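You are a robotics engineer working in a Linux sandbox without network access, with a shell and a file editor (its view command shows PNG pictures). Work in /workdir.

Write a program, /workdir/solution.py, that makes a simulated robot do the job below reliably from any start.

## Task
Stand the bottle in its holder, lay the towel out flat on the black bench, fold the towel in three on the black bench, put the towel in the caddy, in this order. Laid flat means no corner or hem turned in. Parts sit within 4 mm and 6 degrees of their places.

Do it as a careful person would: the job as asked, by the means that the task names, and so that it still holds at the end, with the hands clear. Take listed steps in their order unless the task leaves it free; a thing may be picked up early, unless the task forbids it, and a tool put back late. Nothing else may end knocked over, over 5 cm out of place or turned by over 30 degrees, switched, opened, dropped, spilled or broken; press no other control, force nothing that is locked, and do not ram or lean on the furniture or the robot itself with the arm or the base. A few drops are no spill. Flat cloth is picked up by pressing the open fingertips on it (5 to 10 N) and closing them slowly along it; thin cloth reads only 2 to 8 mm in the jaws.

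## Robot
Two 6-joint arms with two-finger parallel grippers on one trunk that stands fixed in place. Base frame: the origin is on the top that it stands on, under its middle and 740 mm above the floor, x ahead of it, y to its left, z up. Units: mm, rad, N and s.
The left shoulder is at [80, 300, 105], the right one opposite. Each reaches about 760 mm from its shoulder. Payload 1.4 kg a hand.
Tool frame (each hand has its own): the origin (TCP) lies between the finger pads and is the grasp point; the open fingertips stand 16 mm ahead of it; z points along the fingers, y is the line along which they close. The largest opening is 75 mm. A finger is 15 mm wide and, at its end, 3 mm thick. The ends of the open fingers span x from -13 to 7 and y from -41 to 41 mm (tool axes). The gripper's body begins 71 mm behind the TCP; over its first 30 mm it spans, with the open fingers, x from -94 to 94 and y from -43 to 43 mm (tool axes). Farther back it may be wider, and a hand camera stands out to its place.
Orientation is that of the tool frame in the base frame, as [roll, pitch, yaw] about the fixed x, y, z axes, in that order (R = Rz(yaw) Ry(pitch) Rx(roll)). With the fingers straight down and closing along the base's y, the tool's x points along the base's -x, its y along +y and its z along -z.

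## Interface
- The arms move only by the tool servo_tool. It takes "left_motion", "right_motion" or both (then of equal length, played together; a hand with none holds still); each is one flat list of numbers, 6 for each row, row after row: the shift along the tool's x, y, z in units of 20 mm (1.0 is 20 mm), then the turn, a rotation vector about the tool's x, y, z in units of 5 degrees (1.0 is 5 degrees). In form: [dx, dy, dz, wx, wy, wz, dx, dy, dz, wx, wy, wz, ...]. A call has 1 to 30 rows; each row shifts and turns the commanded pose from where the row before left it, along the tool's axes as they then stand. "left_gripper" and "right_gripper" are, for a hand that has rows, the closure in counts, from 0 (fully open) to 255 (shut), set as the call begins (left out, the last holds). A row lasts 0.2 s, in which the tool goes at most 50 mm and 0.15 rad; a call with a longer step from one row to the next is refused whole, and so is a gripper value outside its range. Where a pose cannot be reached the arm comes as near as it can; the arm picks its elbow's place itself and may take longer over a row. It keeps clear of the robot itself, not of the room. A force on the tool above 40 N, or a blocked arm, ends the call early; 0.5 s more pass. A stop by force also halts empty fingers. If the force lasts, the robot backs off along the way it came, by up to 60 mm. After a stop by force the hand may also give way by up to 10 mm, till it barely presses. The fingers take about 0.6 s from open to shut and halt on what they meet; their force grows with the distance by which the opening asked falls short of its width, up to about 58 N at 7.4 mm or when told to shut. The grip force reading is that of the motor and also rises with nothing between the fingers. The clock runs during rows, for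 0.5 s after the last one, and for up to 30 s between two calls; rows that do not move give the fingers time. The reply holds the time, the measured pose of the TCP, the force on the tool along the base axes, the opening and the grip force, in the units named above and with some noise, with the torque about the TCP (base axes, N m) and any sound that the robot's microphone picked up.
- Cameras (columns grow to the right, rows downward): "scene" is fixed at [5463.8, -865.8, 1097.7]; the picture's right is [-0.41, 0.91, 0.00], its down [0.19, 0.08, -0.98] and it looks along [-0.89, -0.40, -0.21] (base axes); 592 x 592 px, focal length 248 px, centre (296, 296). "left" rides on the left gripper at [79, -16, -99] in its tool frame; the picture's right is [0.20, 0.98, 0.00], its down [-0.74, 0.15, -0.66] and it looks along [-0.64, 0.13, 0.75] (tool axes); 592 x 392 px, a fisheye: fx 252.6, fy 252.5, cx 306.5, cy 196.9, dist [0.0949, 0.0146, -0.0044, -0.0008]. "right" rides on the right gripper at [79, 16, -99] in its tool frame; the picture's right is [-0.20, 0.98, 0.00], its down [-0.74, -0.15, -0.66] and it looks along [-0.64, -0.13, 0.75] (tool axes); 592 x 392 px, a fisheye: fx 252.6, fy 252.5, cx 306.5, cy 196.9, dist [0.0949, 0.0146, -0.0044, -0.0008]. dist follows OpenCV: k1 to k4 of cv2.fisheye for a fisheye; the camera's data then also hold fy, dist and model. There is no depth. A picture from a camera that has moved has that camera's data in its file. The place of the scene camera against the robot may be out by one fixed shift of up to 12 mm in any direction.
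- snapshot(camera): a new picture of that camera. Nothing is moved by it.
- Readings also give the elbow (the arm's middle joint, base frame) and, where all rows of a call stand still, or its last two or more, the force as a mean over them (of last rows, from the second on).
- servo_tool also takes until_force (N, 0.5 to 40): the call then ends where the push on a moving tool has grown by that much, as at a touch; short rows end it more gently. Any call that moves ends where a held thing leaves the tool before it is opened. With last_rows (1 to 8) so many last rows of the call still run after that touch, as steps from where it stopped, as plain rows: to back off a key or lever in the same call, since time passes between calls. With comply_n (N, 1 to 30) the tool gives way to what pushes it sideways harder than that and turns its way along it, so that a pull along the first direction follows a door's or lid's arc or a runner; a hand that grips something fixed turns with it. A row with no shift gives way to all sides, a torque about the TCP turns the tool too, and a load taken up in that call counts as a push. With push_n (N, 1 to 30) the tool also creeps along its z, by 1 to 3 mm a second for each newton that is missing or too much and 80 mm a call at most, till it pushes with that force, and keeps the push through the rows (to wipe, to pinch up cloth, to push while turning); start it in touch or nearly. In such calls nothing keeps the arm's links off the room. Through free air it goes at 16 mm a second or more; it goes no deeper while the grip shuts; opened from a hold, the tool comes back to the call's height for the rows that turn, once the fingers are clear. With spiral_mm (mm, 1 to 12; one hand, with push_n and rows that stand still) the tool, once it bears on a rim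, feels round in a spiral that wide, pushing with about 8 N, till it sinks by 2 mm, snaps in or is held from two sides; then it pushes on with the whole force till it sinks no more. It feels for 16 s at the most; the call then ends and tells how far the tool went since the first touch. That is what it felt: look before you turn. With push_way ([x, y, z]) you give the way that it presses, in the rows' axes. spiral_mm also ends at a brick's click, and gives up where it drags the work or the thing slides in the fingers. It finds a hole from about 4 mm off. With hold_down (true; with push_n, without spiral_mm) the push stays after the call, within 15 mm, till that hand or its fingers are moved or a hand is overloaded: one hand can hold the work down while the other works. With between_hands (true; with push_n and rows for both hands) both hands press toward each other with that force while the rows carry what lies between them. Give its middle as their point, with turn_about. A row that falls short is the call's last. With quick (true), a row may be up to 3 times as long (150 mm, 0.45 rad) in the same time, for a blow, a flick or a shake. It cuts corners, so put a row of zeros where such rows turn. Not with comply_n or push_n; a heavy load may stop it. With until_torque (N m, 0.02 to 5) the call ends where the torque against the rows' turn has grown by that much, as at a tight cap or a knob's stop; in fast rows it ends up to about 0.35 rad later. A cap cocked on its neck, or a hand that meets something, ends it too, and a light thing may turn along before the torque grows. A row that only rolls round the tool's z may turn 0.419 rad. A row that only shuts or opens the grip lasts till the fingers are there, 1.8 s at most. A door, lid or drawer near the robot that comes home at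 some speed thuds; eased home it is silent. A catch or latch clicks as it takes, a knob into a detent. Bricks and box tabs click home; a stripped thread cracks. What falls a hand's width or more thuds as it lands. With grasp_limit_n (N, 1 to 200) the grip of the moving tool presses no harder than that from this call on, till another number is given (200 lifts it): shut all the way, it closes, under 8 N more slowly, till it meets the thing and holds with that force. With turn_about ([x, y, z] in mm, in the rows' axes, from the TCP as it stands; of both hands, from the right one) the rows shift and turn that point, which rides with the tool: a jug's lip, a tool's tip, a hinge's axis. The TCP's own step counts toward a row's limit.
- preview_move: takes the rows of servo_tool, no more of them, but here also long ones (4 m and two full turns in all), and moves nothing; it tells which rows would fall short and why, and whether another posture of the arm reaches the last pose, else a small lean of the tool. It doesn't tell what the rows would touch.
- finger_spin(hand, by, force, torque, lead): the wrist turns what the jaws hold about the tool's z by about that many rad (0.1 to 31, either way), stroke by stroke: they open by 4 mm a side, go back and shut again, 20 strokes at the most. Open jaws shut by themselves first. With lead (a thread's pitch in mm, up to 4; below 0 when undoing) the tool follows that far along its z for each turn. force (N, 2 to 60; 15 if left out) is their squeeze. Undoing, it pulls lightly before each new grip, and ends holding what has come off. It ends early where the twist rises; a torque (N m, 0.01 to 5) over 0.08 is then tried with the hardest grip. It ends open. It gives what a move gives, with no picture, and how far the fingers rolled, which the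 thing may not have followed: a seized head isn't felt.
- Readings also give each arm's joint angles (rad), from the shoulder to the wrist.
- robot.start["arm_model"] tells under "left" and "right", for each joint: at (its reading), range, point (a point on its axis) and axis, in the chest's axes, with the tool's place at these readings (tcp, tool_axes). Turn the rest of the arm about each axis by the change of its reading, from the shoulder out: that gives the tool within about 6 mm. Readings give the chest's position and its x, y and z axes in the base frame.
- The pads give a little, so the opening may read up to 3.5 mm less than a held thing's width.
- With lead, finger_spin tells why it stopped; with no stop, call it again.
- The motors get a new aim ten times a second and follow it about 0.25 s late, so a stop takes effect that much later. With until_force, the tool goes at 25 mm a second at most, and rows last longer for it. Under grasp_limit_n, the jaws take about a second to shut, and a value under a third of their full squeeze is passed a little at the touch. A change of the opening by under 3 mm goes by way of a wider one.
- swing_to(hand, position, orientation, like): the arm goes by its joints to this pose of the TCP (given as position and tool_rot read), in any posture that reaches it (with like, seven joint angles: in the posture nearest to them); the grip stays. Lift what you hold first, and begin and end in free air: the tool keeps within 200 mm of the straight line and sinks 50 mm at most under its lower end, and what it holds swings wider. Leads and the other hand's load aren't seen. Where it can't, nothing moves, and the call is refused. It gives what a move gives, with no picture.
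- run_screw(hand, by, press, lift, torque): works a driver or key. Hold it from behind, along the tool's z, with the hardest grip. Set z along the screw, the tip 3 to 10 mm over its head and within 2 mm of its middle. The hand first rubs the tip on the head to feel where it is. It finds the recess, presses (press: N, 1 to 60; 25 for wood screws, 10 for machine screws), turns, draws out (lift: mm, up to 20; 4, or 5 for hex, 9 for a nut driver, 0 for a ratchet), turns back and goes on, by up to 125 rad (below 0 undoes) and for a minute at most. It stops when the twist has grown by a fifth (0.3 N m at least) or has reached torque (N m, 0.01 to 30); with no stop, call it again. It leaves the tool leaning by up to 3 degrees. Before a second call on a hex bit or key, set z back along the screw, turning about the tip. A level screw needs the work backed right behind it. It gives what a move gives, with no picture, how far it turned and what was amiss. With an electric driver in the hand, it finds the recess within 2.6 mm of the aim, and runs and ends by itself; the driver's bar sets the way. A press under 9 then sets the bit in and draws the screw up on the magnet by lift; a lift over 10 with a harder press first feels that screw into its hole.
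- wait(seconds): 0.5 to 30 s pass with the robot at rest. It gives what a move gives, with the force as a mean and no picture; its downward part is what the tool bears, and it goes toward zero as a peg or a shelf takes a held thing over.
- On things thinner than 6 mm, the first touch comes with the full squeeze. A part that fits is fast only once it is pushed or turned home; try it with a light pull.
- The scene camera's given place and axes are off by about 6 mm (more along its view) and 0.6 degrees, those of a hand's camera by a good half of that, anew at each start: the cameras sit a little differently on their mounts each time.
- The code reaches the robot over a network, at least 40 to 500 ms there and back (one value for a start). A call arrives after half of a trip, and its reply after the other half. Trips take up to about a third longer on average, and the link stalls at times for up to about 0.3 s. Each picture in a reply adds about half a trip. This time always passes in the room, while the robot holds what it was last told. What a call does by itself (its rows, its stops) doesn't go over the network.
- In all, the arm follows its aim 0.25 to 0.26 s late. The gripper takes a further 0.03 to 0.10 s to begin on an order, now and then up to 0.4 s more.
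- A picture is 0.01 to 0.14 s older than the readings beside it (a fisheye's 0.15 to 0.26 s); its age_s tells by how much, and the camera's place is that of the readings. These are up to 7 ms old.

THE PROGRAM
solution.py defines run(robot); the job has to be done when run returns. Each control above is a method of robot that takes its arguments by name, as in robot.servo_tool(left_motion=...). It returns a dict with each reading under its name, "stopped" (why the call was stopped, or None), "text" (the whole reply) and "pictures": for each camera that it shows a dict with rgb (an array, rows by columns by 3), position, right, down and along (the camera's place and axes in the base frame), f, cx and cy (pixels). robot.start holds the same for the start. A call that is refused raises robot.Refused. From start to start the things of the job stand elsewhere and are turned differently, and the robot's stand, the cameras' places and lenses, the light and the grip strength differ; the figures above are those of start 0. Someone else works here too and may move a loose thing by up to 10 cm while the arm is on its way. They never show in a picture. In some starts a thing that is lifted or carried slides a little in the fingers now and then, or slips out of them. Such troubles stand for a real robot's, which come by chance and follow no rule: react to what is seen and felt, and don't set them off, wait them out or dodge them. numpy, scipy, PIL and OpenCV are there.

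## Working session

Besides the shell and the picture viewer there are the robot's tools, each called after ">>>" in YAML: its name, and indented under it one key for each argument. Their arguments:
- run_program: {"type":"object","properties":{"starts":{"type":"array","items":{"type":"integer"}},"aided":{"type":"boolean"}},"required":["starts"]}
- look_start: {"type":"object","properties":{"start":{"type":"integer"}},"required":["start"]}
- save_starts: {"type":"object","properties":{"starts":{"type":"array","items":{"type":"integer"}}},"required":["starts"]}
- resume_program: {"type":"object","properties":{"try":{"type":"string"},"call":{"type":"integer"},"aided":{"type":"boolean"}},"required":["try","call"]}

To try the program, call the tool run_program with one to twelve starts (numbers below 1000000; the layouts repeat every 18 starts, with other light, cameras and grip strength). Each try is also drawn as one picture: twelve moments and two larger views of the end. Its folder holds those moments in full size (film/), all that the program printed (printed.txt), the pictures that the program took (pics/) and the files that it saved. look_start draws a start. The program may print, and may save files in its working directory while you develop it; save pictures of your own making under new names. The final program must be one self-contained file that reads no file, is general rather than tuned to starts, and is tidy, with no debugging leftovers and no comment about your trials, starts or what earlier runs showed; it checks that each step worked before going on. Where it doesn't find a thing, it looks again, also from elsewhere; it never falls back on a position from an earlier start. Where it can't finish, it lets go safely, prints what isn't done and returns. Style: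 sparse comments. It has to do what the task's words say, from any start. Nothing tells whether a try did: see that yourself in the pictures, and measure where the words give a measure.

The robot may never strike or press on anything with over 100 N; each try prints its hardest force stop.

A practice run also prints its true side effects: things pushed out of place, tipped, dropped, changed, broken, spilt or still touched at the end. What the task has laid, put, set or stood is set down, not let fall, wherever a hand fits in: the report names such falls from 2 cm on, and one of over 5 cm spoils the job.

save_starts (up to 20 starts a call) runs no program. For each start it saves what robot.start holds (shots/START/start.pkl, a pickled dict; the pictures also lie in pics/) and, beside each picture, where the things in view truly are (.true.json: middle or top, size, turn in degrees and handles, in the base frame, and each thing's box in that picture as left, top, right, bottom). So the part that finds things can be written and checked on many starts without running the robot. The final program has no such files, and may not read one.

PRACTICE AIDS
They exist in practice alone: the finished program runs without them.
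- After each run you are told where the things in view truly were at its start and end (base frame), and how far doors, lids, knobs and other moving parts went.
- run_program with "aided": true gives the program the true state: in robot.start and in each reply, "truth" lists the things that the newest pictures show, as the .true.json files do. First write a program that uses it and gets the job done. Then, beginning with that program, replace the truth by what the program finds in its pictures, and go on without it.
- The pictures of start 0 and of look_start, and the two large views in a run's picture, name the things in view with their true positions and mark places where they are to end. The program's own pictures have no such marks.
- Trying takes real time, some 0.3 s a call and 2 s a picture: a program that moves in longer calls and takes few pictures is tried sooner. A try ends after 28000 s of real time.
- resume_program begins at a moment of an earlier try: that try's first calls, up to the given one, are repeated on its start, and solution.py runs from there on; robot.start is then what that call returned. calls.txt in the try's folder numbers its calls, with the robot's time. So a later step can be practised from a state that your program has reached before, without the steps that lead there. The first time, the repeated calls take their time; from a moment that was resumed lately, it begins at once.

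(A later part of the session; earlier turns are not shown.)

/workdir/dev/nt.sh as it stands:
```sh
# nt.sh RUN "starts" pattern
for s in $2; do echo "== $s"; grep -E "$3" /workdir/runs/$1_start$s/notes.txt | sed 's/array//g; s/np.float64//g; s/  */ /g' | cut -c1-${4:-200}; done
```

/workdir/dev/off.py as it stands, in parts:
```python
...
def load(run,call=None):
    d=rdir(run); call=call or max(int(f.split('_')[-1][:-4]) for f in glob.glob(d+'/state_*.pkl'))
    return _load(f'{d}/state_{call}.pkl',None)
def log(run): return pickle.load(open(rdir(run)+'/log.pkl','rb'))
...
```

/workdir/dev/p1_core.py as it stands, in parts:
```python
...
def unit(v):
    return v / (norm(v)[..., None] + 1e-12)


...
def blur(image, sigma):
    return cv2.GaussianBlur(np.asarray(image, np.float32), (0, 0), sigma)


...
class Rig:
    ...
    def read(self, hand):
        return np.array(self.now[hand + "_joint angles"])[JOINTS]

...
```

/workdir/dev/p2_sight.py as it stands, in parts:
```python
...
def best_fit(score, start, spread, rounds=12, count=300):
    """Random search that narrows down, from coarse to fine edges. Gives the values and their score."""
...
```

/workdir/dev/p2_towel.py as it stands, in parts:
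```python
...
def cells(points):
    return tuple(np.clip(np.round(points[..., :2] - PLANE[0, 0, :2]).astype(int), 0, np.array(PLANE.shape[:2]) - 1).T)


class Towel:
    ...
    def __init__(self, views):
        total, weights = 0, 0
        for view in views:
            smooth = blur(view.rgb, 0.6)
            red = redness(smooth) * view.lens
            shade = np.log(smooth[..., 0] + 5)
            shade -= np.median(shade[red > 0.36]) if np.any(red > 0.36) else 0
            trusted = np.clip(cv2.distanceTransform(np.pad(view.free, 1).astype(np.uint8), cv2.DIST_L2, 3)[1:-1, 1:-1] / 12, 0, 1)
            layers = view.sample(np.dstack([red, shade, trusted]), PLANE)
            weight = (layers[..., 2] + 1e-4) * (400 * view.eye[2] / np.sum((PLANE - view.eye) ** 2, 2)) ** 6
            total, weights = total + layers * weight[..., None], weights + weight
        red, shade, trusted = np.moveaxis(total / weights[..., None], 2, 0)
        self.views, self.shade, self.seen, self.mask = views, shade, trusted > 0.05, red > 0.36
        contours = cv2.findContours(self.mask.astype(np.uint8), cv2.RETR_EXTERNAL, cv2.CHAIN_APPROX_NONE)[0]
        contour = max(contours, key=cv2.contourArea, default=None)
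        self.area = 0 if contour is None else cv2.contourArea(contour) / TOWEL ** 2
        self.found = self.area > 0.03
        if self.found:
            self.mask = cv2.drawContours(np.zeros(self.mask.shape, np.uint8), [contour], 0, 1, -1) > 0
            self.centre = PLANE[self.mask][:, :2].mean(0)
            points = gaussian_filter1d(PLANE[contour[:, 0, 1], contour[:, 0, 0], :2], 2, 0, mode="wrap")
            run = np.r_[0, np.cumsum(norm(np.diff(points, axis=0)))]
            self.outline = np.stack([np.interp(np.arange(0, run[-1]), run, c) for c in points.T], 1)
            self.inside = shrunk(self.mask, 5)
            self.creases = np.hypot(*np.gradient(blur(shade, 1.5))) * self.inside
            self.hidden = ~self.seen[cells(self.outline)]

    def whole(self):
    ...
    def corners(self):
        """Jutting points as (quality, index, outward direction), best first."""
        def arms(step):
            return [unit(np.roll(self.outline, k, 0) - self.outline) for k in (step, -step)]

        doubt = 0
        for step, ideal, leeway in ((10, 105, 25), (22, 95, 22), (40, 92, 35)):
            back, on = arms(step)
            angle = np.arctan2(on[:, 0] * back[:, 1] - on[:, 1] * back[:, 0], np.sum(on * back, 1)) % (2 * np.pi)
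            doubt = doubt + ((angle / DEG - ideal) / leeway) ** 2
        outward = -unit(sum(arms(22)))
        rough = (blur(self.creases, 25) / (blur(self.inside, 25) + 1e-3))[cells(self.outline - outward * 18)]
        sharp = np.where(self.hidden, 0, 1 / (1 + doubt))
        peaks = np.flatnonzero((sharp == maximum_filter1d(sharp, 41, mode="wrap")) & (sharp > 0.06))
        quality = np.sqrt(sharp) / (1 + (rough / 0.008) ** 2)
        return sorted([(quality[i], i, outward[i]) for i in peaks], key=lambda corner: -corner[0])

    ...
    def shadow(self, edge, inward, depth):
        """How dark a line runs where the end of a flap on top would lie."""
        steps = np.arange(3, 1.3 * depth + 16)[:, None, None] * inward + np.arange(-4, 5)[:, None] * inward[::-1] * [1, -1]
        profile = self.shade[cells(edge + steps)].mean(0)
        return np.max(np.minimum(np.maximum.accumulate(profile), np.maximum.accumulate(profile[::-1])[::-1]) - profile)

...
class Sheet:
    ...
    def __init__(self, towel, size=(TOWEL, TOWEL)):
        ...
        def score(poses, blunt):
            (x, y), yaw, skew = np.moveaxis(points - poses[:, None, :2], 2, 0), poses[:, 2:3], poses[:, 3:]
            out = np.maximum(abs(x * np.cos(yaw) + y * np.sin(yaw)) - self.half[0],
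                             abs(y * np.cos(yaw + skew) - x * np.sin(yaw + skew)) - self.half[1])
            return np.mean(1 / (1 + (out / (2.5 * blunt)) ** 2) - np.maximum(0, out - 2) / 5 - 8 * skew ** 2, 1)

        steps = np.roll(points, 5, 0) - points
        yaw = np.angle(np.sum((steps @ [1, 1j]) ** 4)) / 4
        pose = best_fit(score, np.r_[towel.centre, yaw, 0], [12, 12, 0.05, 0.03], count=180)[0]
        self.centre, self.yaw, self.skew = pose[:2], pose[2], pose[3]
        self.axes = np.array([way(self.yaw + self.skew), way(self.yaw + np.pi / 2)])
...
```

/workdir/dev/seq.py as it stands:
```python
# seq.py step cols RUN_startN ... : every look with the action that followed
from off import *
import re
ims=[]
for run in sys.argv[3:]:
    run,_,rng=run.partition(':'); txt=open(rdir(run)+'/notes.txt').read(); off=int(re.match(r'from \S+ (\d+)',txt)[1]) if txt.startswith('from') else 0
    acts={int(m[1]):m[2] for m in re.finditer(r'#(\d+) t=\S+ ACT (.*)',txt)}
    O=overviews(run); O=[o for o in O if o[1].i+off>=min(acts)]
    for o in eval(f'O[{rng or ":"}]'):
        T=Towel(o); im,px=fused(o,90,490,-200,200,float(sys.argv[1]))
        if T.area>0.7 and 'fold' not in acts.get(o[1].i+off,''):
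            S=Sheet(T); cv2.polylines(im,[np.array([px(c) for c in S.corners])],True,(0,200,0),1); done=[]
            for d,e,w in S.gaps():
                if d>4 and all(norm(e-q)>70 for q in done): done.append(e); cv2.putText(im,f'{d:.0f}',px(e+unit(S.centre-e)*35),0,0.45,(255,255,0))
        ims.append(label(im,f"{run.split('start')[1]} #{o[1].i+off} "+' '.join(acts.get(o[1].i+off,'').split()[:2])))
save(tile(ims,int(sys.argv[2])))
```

View /workdir/pics/m.png

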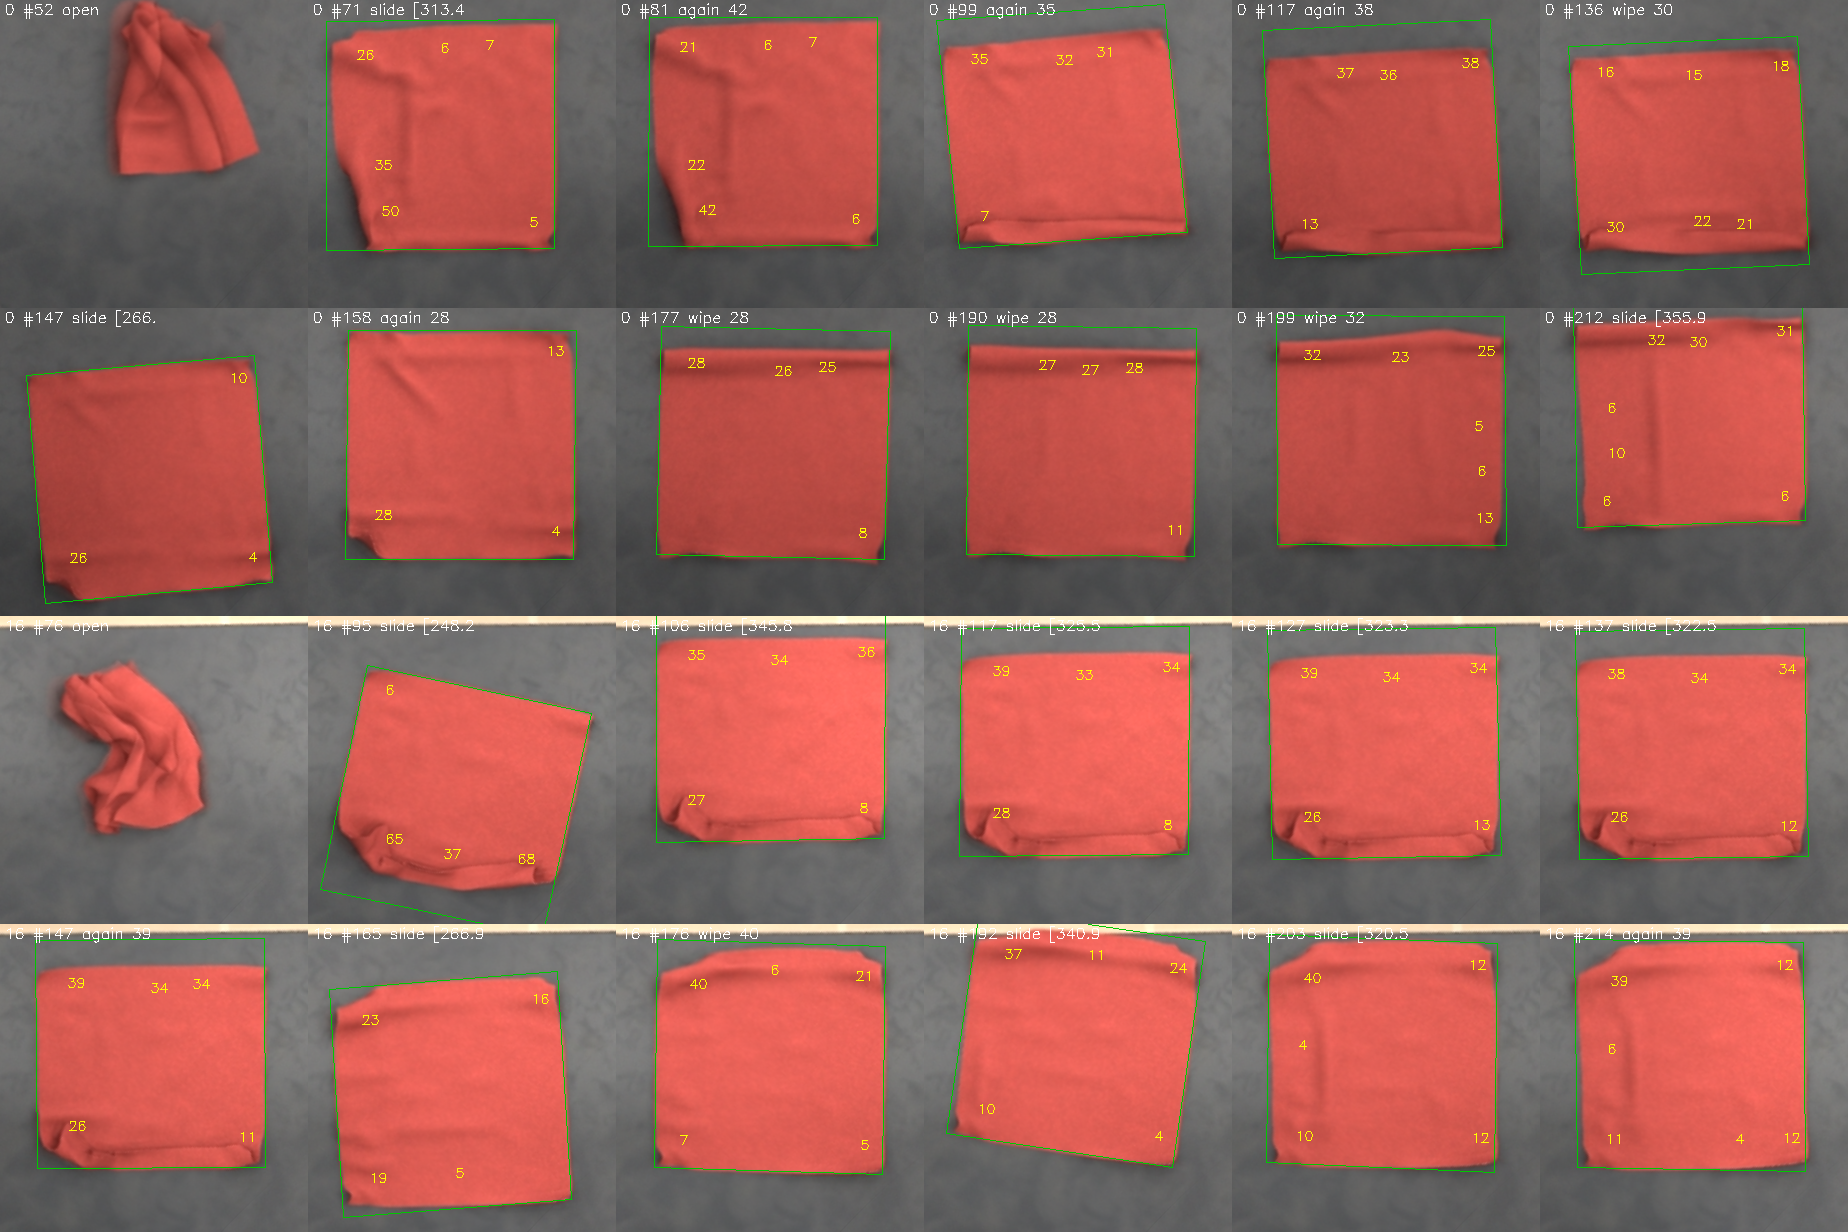

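```bash
cd /workdir/dev; python3 seq.py 1.3 6 043_start2 043_start5 043_start13; cp ../pics/m.png ../pics/m1.png; python3 seq.py 1.3 6 043_start3 043_start7 043_start8
```

```text
(no output)
```

View /workdir/pics/m1.png

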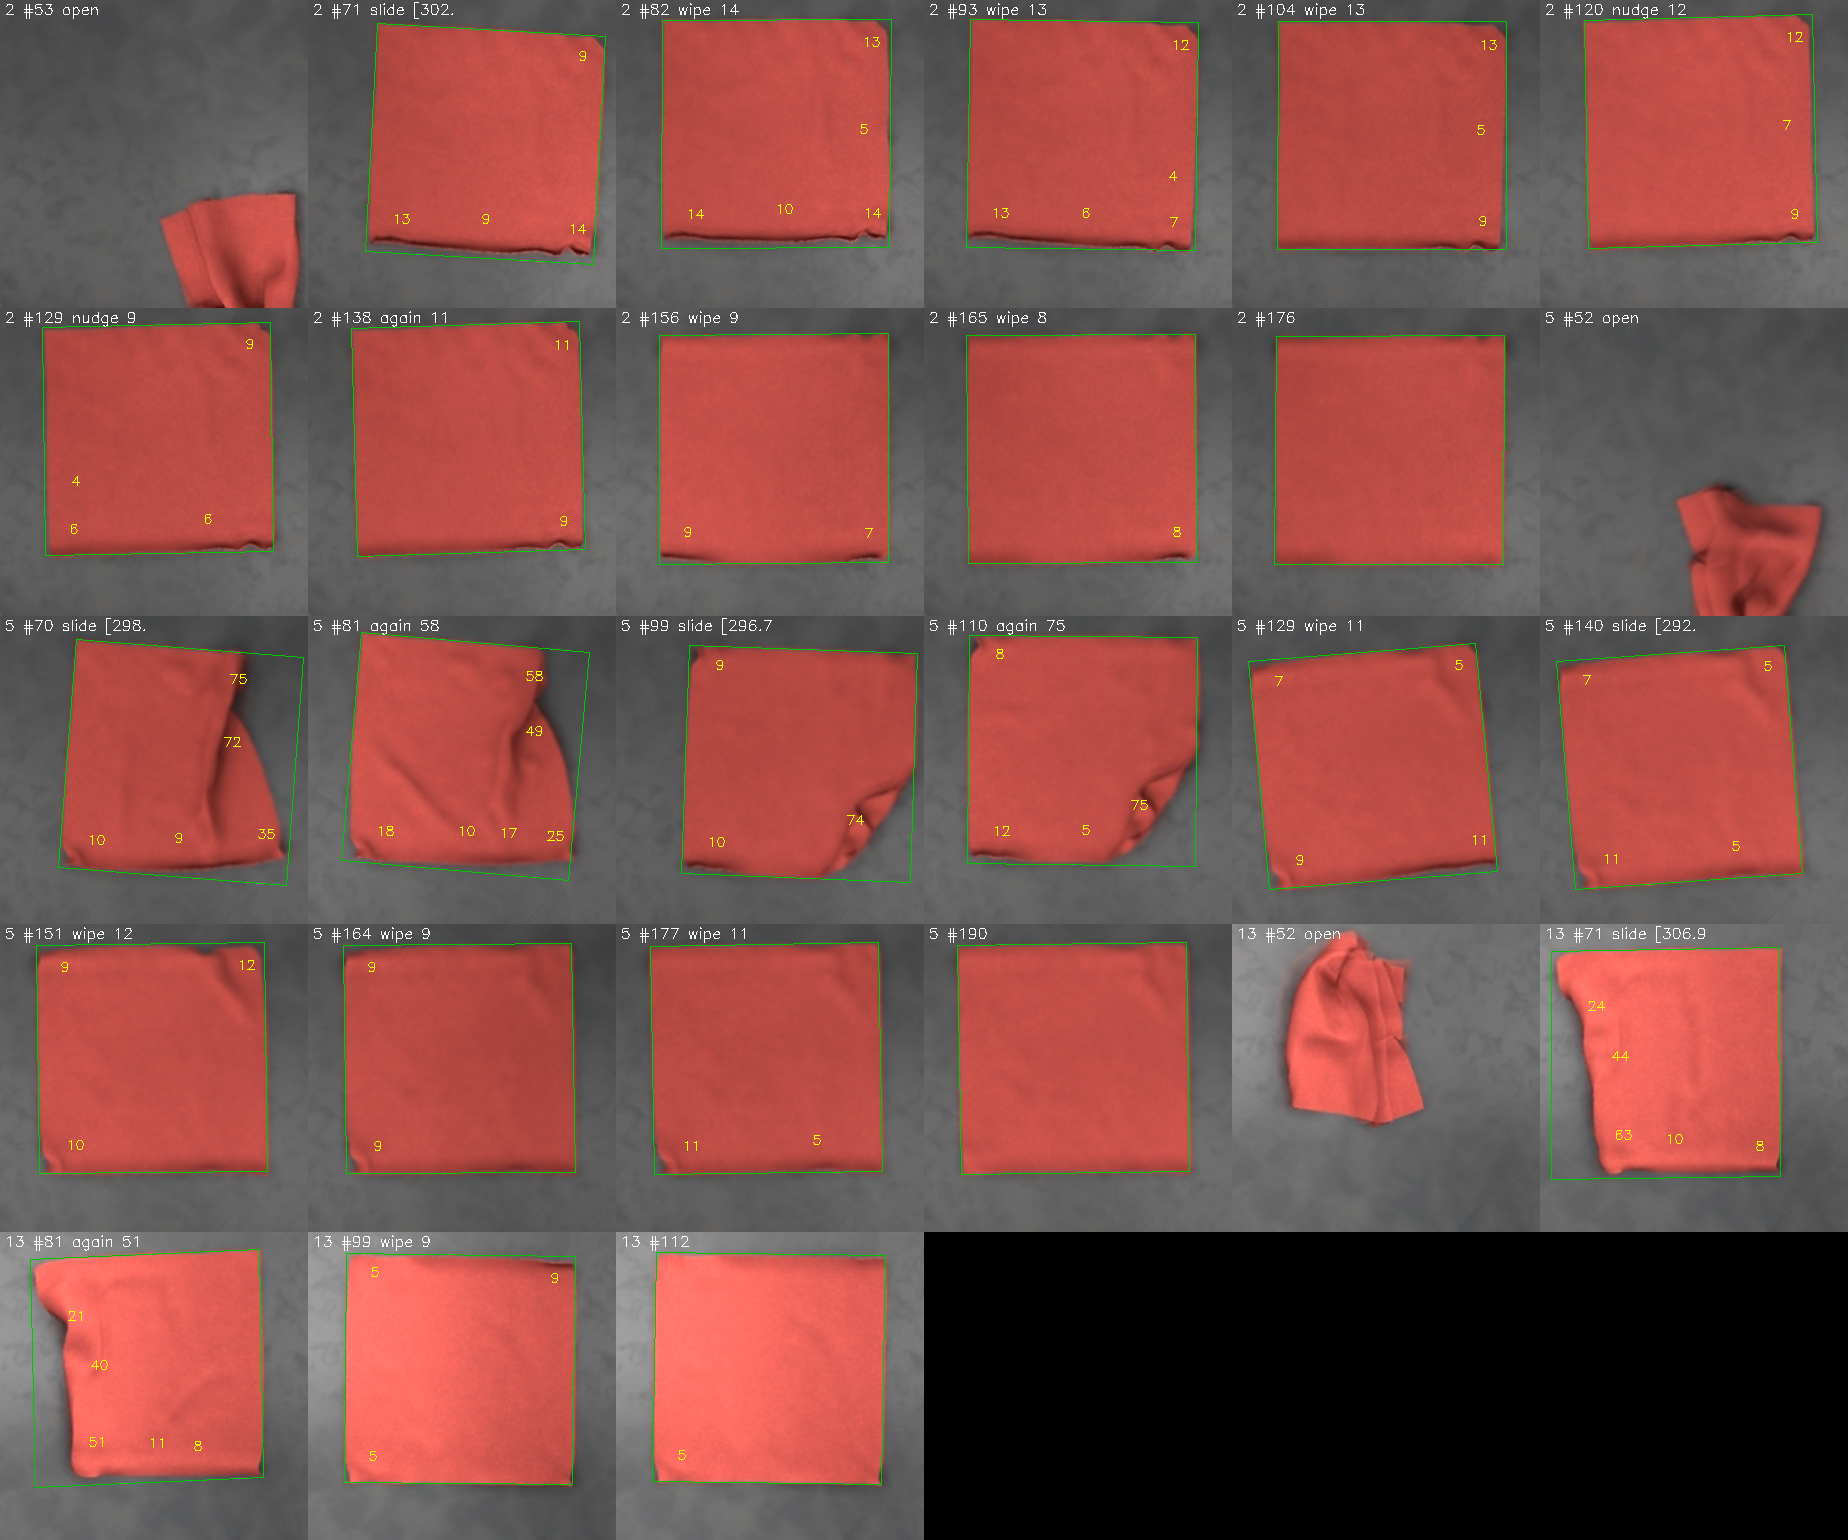

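View /workdir/pics/m.png

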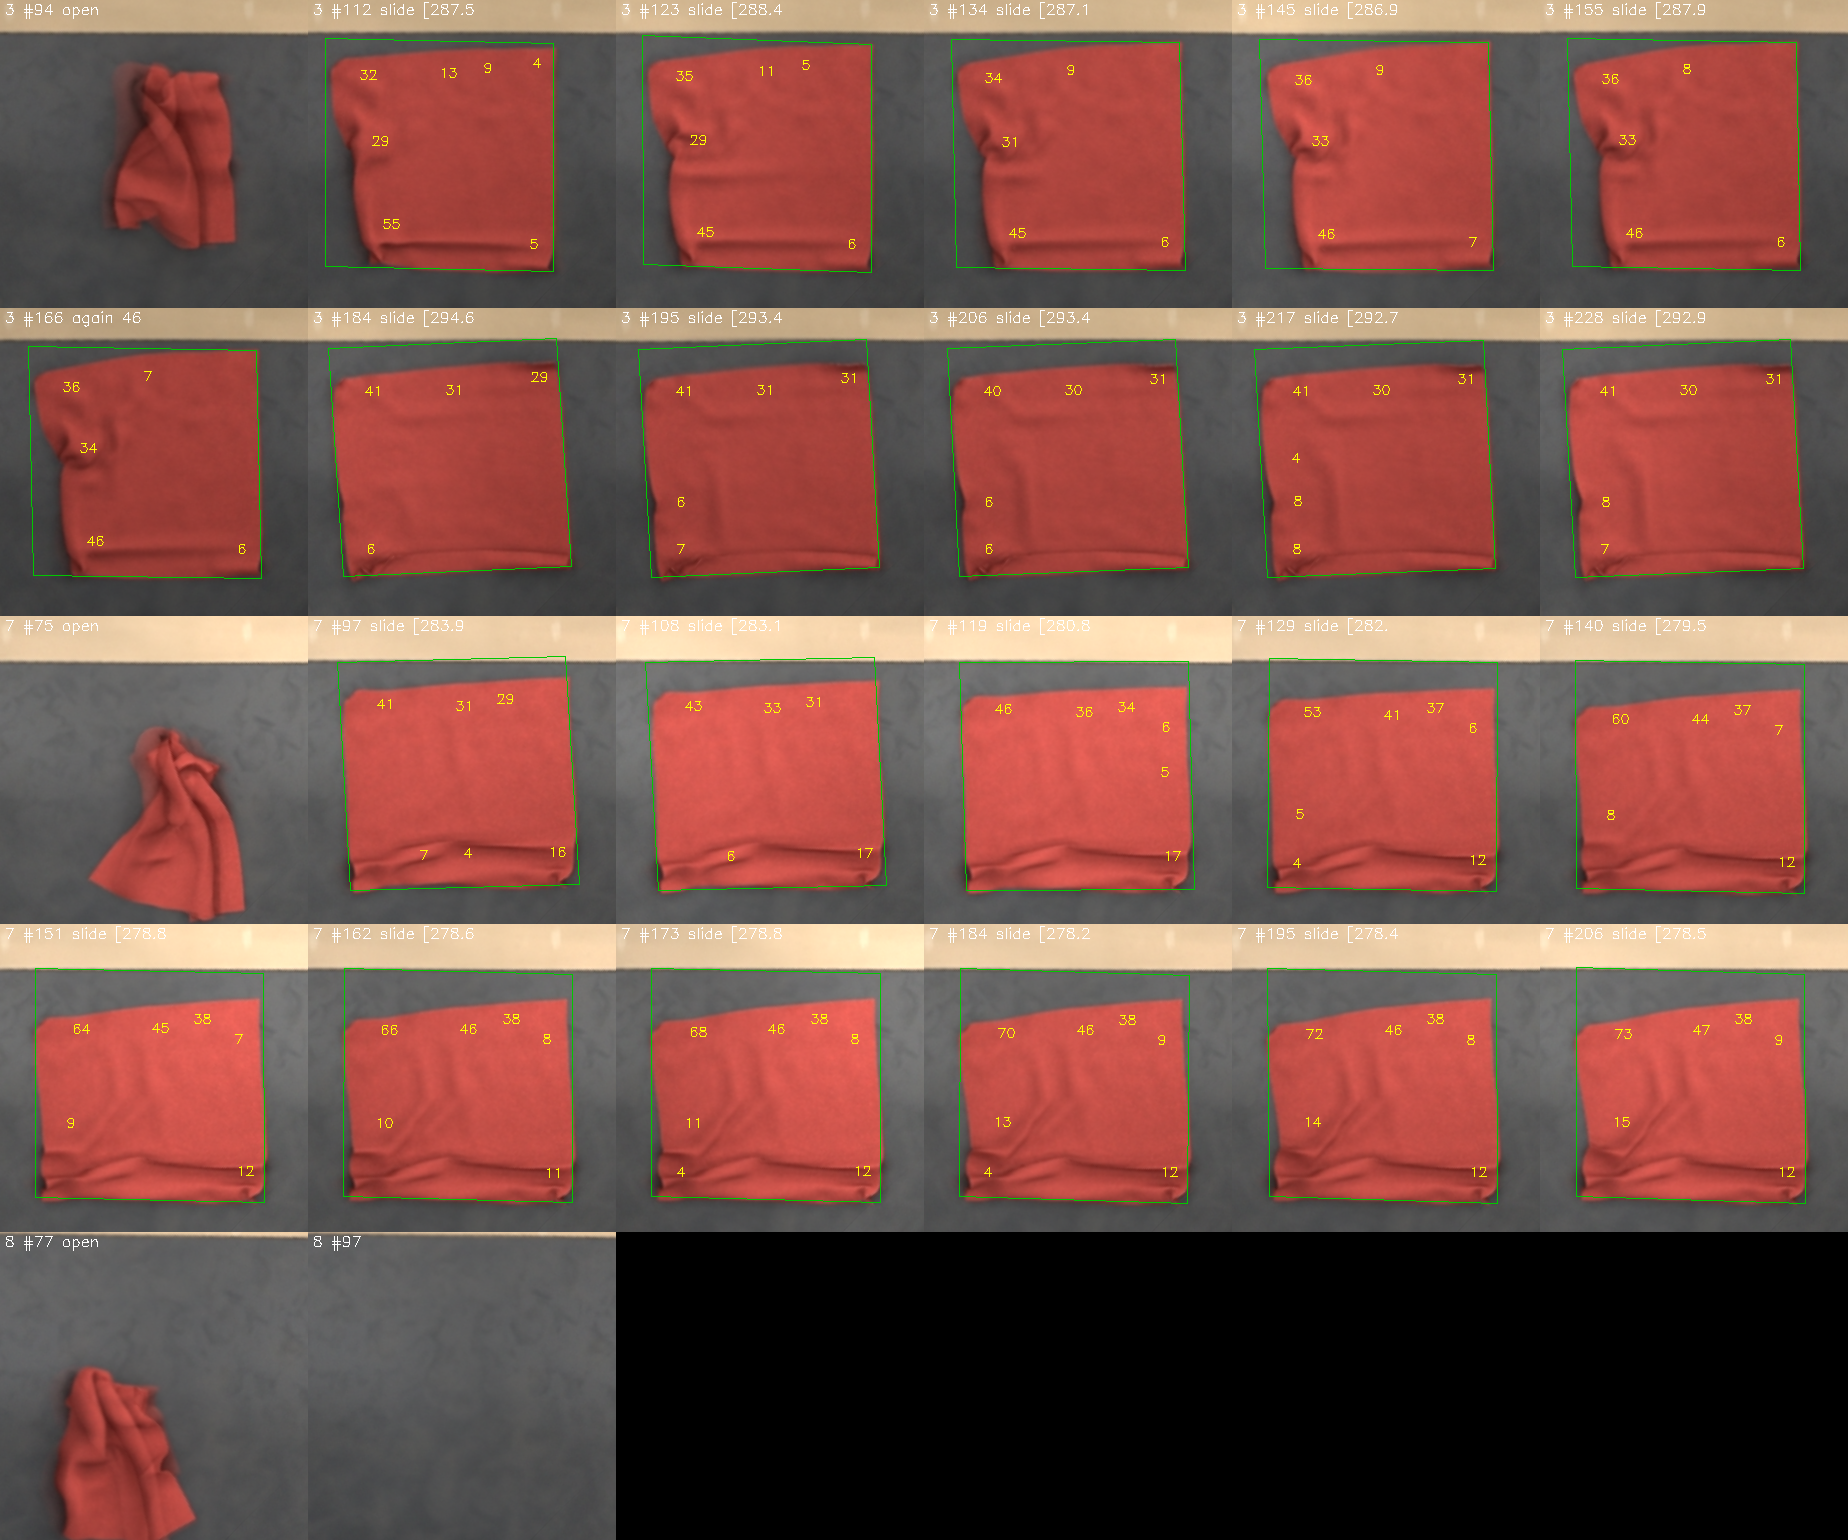

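```bash
cd /workdir/dev; cat > q.py <<'E'
from off import *
L=log('043_start8')
for i in range(84,97):
    n,k,r=L[i]
    if 'left_position' in r:
        t=[t for t in r.get('truth') or [] if 'towel' in t['name']]
        print(i,n,r['clock'],np.array(r['left_position']),np.array(r['right_position']),r['left_gripper_width'],r['right_gripper_width'],r['stopped'],np.array(t[0]['own_corners']).astype(int).tolist() if t and 'own_corners' in t[0] else '')
print(L[93][2]['text'][:900])
print(load('043_start8').site.front)
E
python3 q.py; ls /workdir/runs/043_start8; grep -h pinched /workdir/runs/043_start{0,2,3,5,7,13,16}/notes.txt | cut -d' ' -f1,4- | tr '\n' ' '
```

```text
85 servo_tool 149.2 [119.8 106.6  31.3] [115.6 -30.4  38.8] 39.9 40.0 None [[244, 12, 9], [291, 69, 1], [101, 110, 1], [118, -50, 1]]
86 servo_tool 151.2 [119.  108.3  16.8] [116.6 -27.4  23.8] 40.1 39.8 None [[244, 12, 9], [291, 69, 1], [99, 109, 1], [121, -46, 1]]
87 servo_tool 154.0 [125.2 104.5  17.2] [122.7 -20.1  24.5] 9.0 1.2 None [[244, 12, 9], [291, 69, 1], [112, 103, 1], [133, -30, 5]]
88 servo_tool 157.2 [239.8  77.5  75.2] [237.  -55.5  85.1] 8.2 1.0 None [[273, 9, 8], [296, 74, 1], [227, 68, 60], [238, -66, 66]]
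89 servo_tool 159.4 [241.4 115.3  78.8] [236.8 -98.1  84.3] 8.2 1.0 None [[284, 8, 9], [297, 75, 1], [229, 108, 60], [239, -112, 69]]
90 servo_tool 161.0 [244.9 120.9  81.2] [ 240.4 -102.3   87.4] 8.2 1.0 None [[287, 8, 9], [297, 75, 1], [233, 113, 63], [242, -115, 72]]
91 servo_tool 164.9 [489.4 121.6 316.9] [ 491.8 -103.4  331.8] 2.0 0.4 None [[463, -79, 38], [527, 133, 54], [493, 112, 305], [498, -108, 317]]
92 servo_tool 167.9 [493.9 124.6 319. ] [ 491.5 -102.9  332.1] 74.9 74.8 None [[500, 264, -736], [510, 94, -729], [646, -50, -728], [687, 149, -739]]
93 servo_tool 172.1 [304.2 476.5 246.8] [ 491.6 -103.   332.1] 74.9 74.8 None [[500, 264, -736], [510, 94, -729], [646, -50, -728], [687, 149, -739]]
94 servo_tool 176.3 [304.  476.5 246.6] [ 318.6 -468.8  259.8] 74.9 74.8 None [[500, 264, -736], [510, 94, -729], [646, -50, -728], [687, 149, -739]]
95 servo_tool 180.5 [342.4 291.5 366.7] [ 346.  -281.7  384.4] 0.1 0.0 None [[500, 264, -736], [510, 94, -729], [646, -50, -728], [687, 149, -739]]
clock: 172.1
left_position: [304.2, 476.5, 246.8]
left_tool_rot: [3.079, 0.513, -2.623]
left_ft_force: [3.1, 0.9, 4.5]
left_torque: [0.01, 0.04, -0.07]
left_gripper_width: 74.9
left_gripper_force: 0.0
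left_joint angles: [-0.604, -0.101, 0.0, 1.463, 1.264, 1.59, -0.073]
left_elbow: [53.7, 295.1, 367.8]
right_position: [491.6, -103.0, 332.1]
right_tool_rot: [-2.48, 0.475, -1.321]
right_ft_force: [-1.2, 1.1, -0.3]
right_torque: [0.0, 0.01, 0.0]
right_gripper_width: 74.8
right_gripper_force: 0.0
right_joint angles: [0.422, 0.522, 0.0, 0.443, 1.415, 1.318, -1.131]
right_elbow: [198.3, -238.7, 334.4]
left joints allow a turn about the tool's z of: [2.094, -2.269]
chest position: [0.0, -0.0, 104.9]
chest axes: [[1.0, 0.0, 0.0], [0.0, 1.0, 0.0], [0.0, 0.0, 1.0]]
488.0
calls.txt
film
film.png
log.pkl
notes.txt
pics
printed.txt
solution.py
state_115.pkl
state_23.pkl
state_74.pkl
state_77.pkl
#60 [3.2, 1.6] #89 [2.6, 1.9] #107 [2.9, 2.7] #125 [2.9, 4.0] #166 [2.1, 1.9] #60 [2.0, 2.0] #146 [2.2, 2.2] #101 [2.5, 2.0] #174 [1.8, 2.2] #59 [1.4, 2.3] #89 [2.3, 2.3] #118 [2.2, 2.4] #84 [2.5, 1.7] #60 [2.6, 1.9] #89 [1.6, 2.0] #84 [2.7, 2.5] #155 [2.3, 2.2] #222 [2.4, 2.6] 
```

```bash
cd /workdir/dev; python3 - <<'E'
import re
s=open('p2_towel.py').read()
s=s.replace('''            self.creases = np.hypot(*np.gradient(blur(shade, 1.5))) * self.inside
''','''            self.creases = np.hypot(*np.gradient(blur(shade, 1.5))) * self.inside
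            self.rough = blur(self.creases, 25) / (blur(self.inside, 25) + 1e-3)
''')
s=s.replace('''        rough = (blur(self.creases, 25) / (blur(self.inside, 25) + 1e-3))[cells(self.outline - outward * 18)]
''','''        rough = self.rough[cells(self.outline - outward * 18)]
''')
s=s.replace('''            return np.mean(1 / (1 + (out / (2.5 * blunt)) ** 2) - np.maximum(0, out - 2) / 5 - 8 * skew ** 2, 1)

        steps = np.roll(points, 5, 0) - points
        yaw = np.angle(np.sum((steps @ [1, 1j]) ** 4)) / 4
        pose = best_fit(score, np.r_[towel.centre, yaw, 0], [12, 12, 0.05, 0.03], count=180)[0]
''','''            return np.mean(sound / (1 + (out / (2.5 * blunt)) ** 2) - np.maximum(0, out - 2) / 5 - 8 * skew ** 2, 1)

        steps = unit(np.roll(points, 5, 0) - points)
        sound = 1 / (1 + (towel.rough[cells(points + 15 * steps[:, ::-1] * [1, -1])] / 0.004) ** 2)
        sound /= sound.mean()
        yaw = np.angle(np.sum((steps @ [1, 1j]) ** 4)) / 4
        smoother = np.average(points, 0, sound) - points.mean(0)
        pose = max((best_fit(score, np.r_[towel.centre + shift * unit(smoother), yaw, 0], [10, 10, 0.05, 0.03], count=150)
                    for shift in (-14, 8)), key=lambda fit: fit[1])[0]
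''')
open('p2_towel.py','w').write(s)
s=open('seq.py').read()
s=s.replace("f'{d:.0f}'","f'{d:.0f}'+(f'/{T.shadow(e,w,d)*100:.0f}' if d>12 else '')").replace("px(e+unit(S.centre-e)*35)","px(e+unit(S.centre-e)*35+[0,25])")
open('seq.py','w').write(s)
E
time python3 seq.py 1.3 6 043_start0:1: 043_start16:1:3 043_start16:7: 043_start3:1:2 043_start3:7:8 043_start7:1:2 043_start5:1:4 043_start13:1:2
```

```text
real	0m19.421s
user	0m19.390s
sys	0m0.548s
```

View /workdir/pics/m.png

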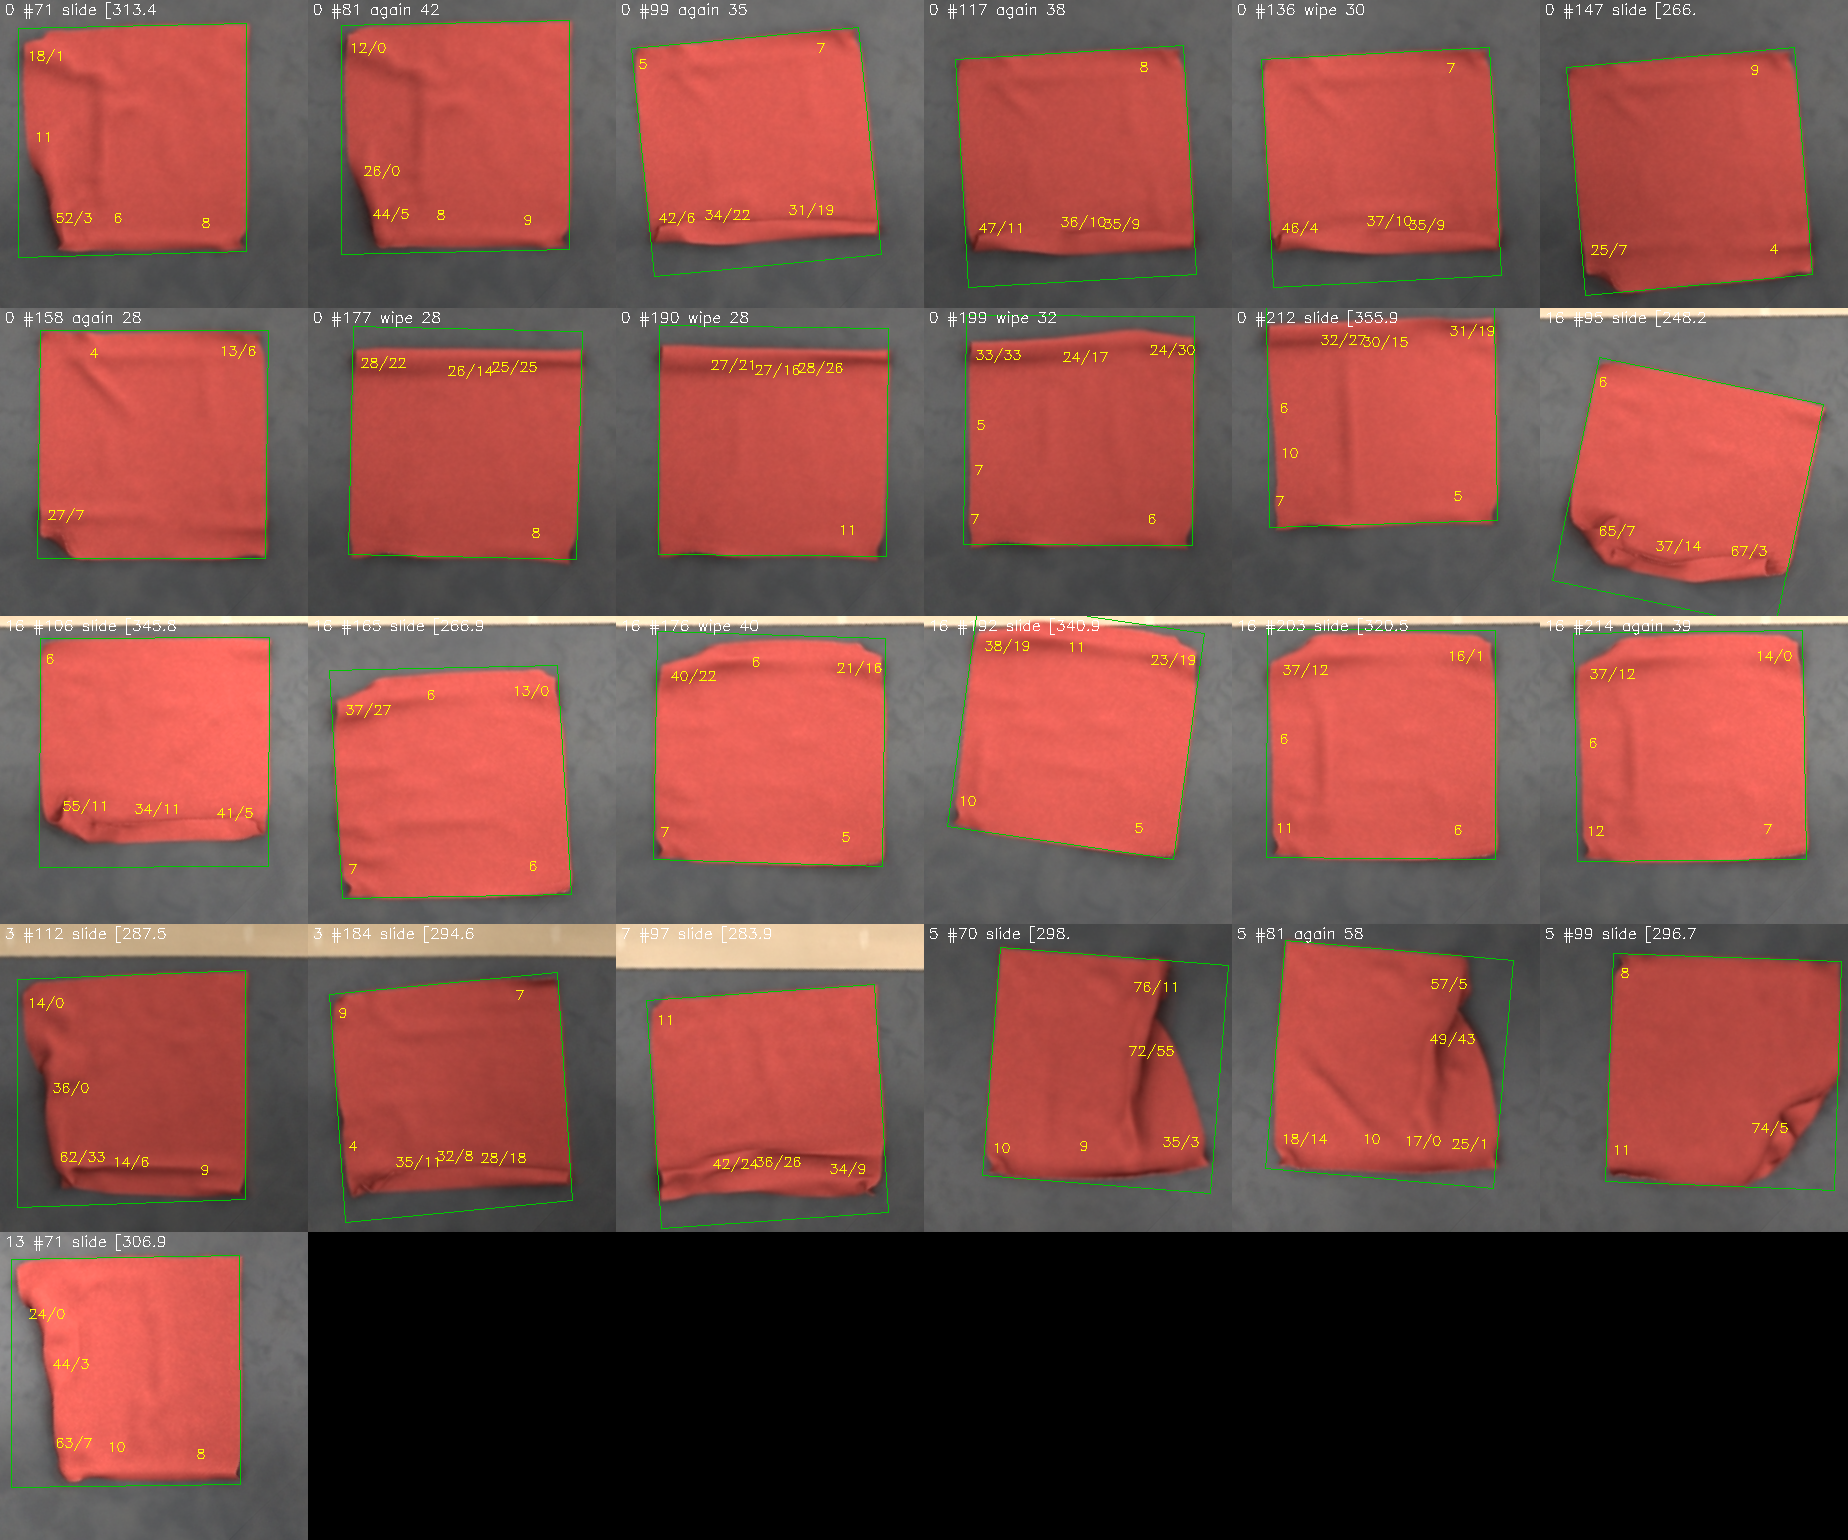

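```bash
cd /workdir/dev; grep -B3 -A1 -E "short|stopped" /workdir/runs/043_start{2,16,3,7,0,5}/notes.txt | sed 's/array//g; s/np.float64//g; s/  */ /g; s/.workdir.runs.043_//; s/notes.txt//' | cut -c1-260; grep -n "def fold0" -A60 exp.py | head -120
```

```text
start2/-#104 t=192.7 MARK look
start2/-#104 t=192.7 ACT wipe 13 [ 449.5 -147.8]
start2/-#109 t=203.9 stroked {'right': ([[433, -148], [477, -148]], ([ 452.6, -143.8, 1.4])), 'left': ([[231, -147], [231, -147]], ([ 240.2, -148.8, 4.4]))}
start2/:#110 t=203.9 [short] left hand out of reach, approached as far as the arm can: row 4 (row 4: the arm would meet the other arm; short by 13.0 mm and 0.0 rad)
start2/-#120 t=225.3 look TOWEL [[458, 156, 1], [464, -130, 10], [187, -150, 19], [167, 141, 12]] open 0.97 top 19.0
--
start16/-#176 t=386.2 MARK look
start16/-#176 t=386.2 ACT wipe 40 [428.2 129.5]
start16/-#181 t=401.5 stroked {'left': ([[396, 130], [485, 129]], ([448.6, 122.8, 1.6])), 'right': ([[239, 132], [239, 132]], ([255.8, 130. , 3.3]))}
start16/:#182 t=401.5 [short] right hand out of reach, approached as far as the arm can: row 4 (row 4: the arm would meet the other arm; short by 7.0 mm and 0.0 rad)
start16/-#192 t=426.2 look TOWEL [[446, 111, 3], [229, 158, 2], [189, -129, 16], [442, -148, 1]] open 0.93 top 21.0
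--
start3/-#29 t=55.5 grip right [39.3 30. ] [ 117.4 -148.4 0. ]
start3/-#47 t=83.9 seen [ 282.6 -177.5] [274. 663.7]
start3/-#49 t=86.9 grip left [-65. 30.] [ 282.6 -177.5 0. ]
start3/:#58 t=99.8 [stopped] stopped in row 5 (left hand): the held thing left the tool; the commanded pose is now the measured one
start3/-#68 t=125.6 grip left [-64.8 30. ] [ 288.1 -184.6 0. ]
46:def fold0(rig,P,x1,theta,opening=36,height=75,zend=10,pull=0):
47-    hover(rig,P,50,opening)
48-    for h in HANDS: rig.look(h)
49-    pinch(rig,P); rig.look('left'); tw(rig,'pinched')
50-    routes={}
51-    for h,(p,R) in P.items():
52-        routes[h]=[]
53-        for t in np.linspace(0,1,9)[1:]:
54-            a=t*np.pi; x=p[0]+(x1-p[0])*(1-np.cos(a))/2; z=height*np.sin(a)**0.8+zend*t if t<1 else zend
55-            routes[h].append((np.array([x,p[1]+SIDE[h]*pull,z]),Ry(theta*max(0,2*t-1))@R))
56-    rig.move(routes,pace=20,still=2); mark(rig)
57-    for h in HANDS: show(rig,h,'over'); rig.look(h)
58-    tw(rig,'over')
59-    rig.send({h:[[0]*6]*3 for h in HANDS},{h:16 for h in HANDS})
60-    rig.move({h:[(r[-1][0]-r[-1][1][:,2]*25,r[-1][1]),(r[-1][0]-r[-1][1][:,2]*25+UP*40,P[h][1])] for h,r in routes.items()},pace=15)
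61-    for h in HANDS: rig.look(h)
62-    tw(rig,'released')
63-def eased0(rig,h,p,R):
64-    out=unit(at(p[:2]-rig.arms[h].base,0)); ax=np.cross(out,UP)
65-    for l in range(0,80,3):
66-        S=turn(ax*l*DEG)@R
67-        if rig.arms[h].solve((p,S),margin=0.08) is not None: return (p,S)
68-    print('no way',p)
```

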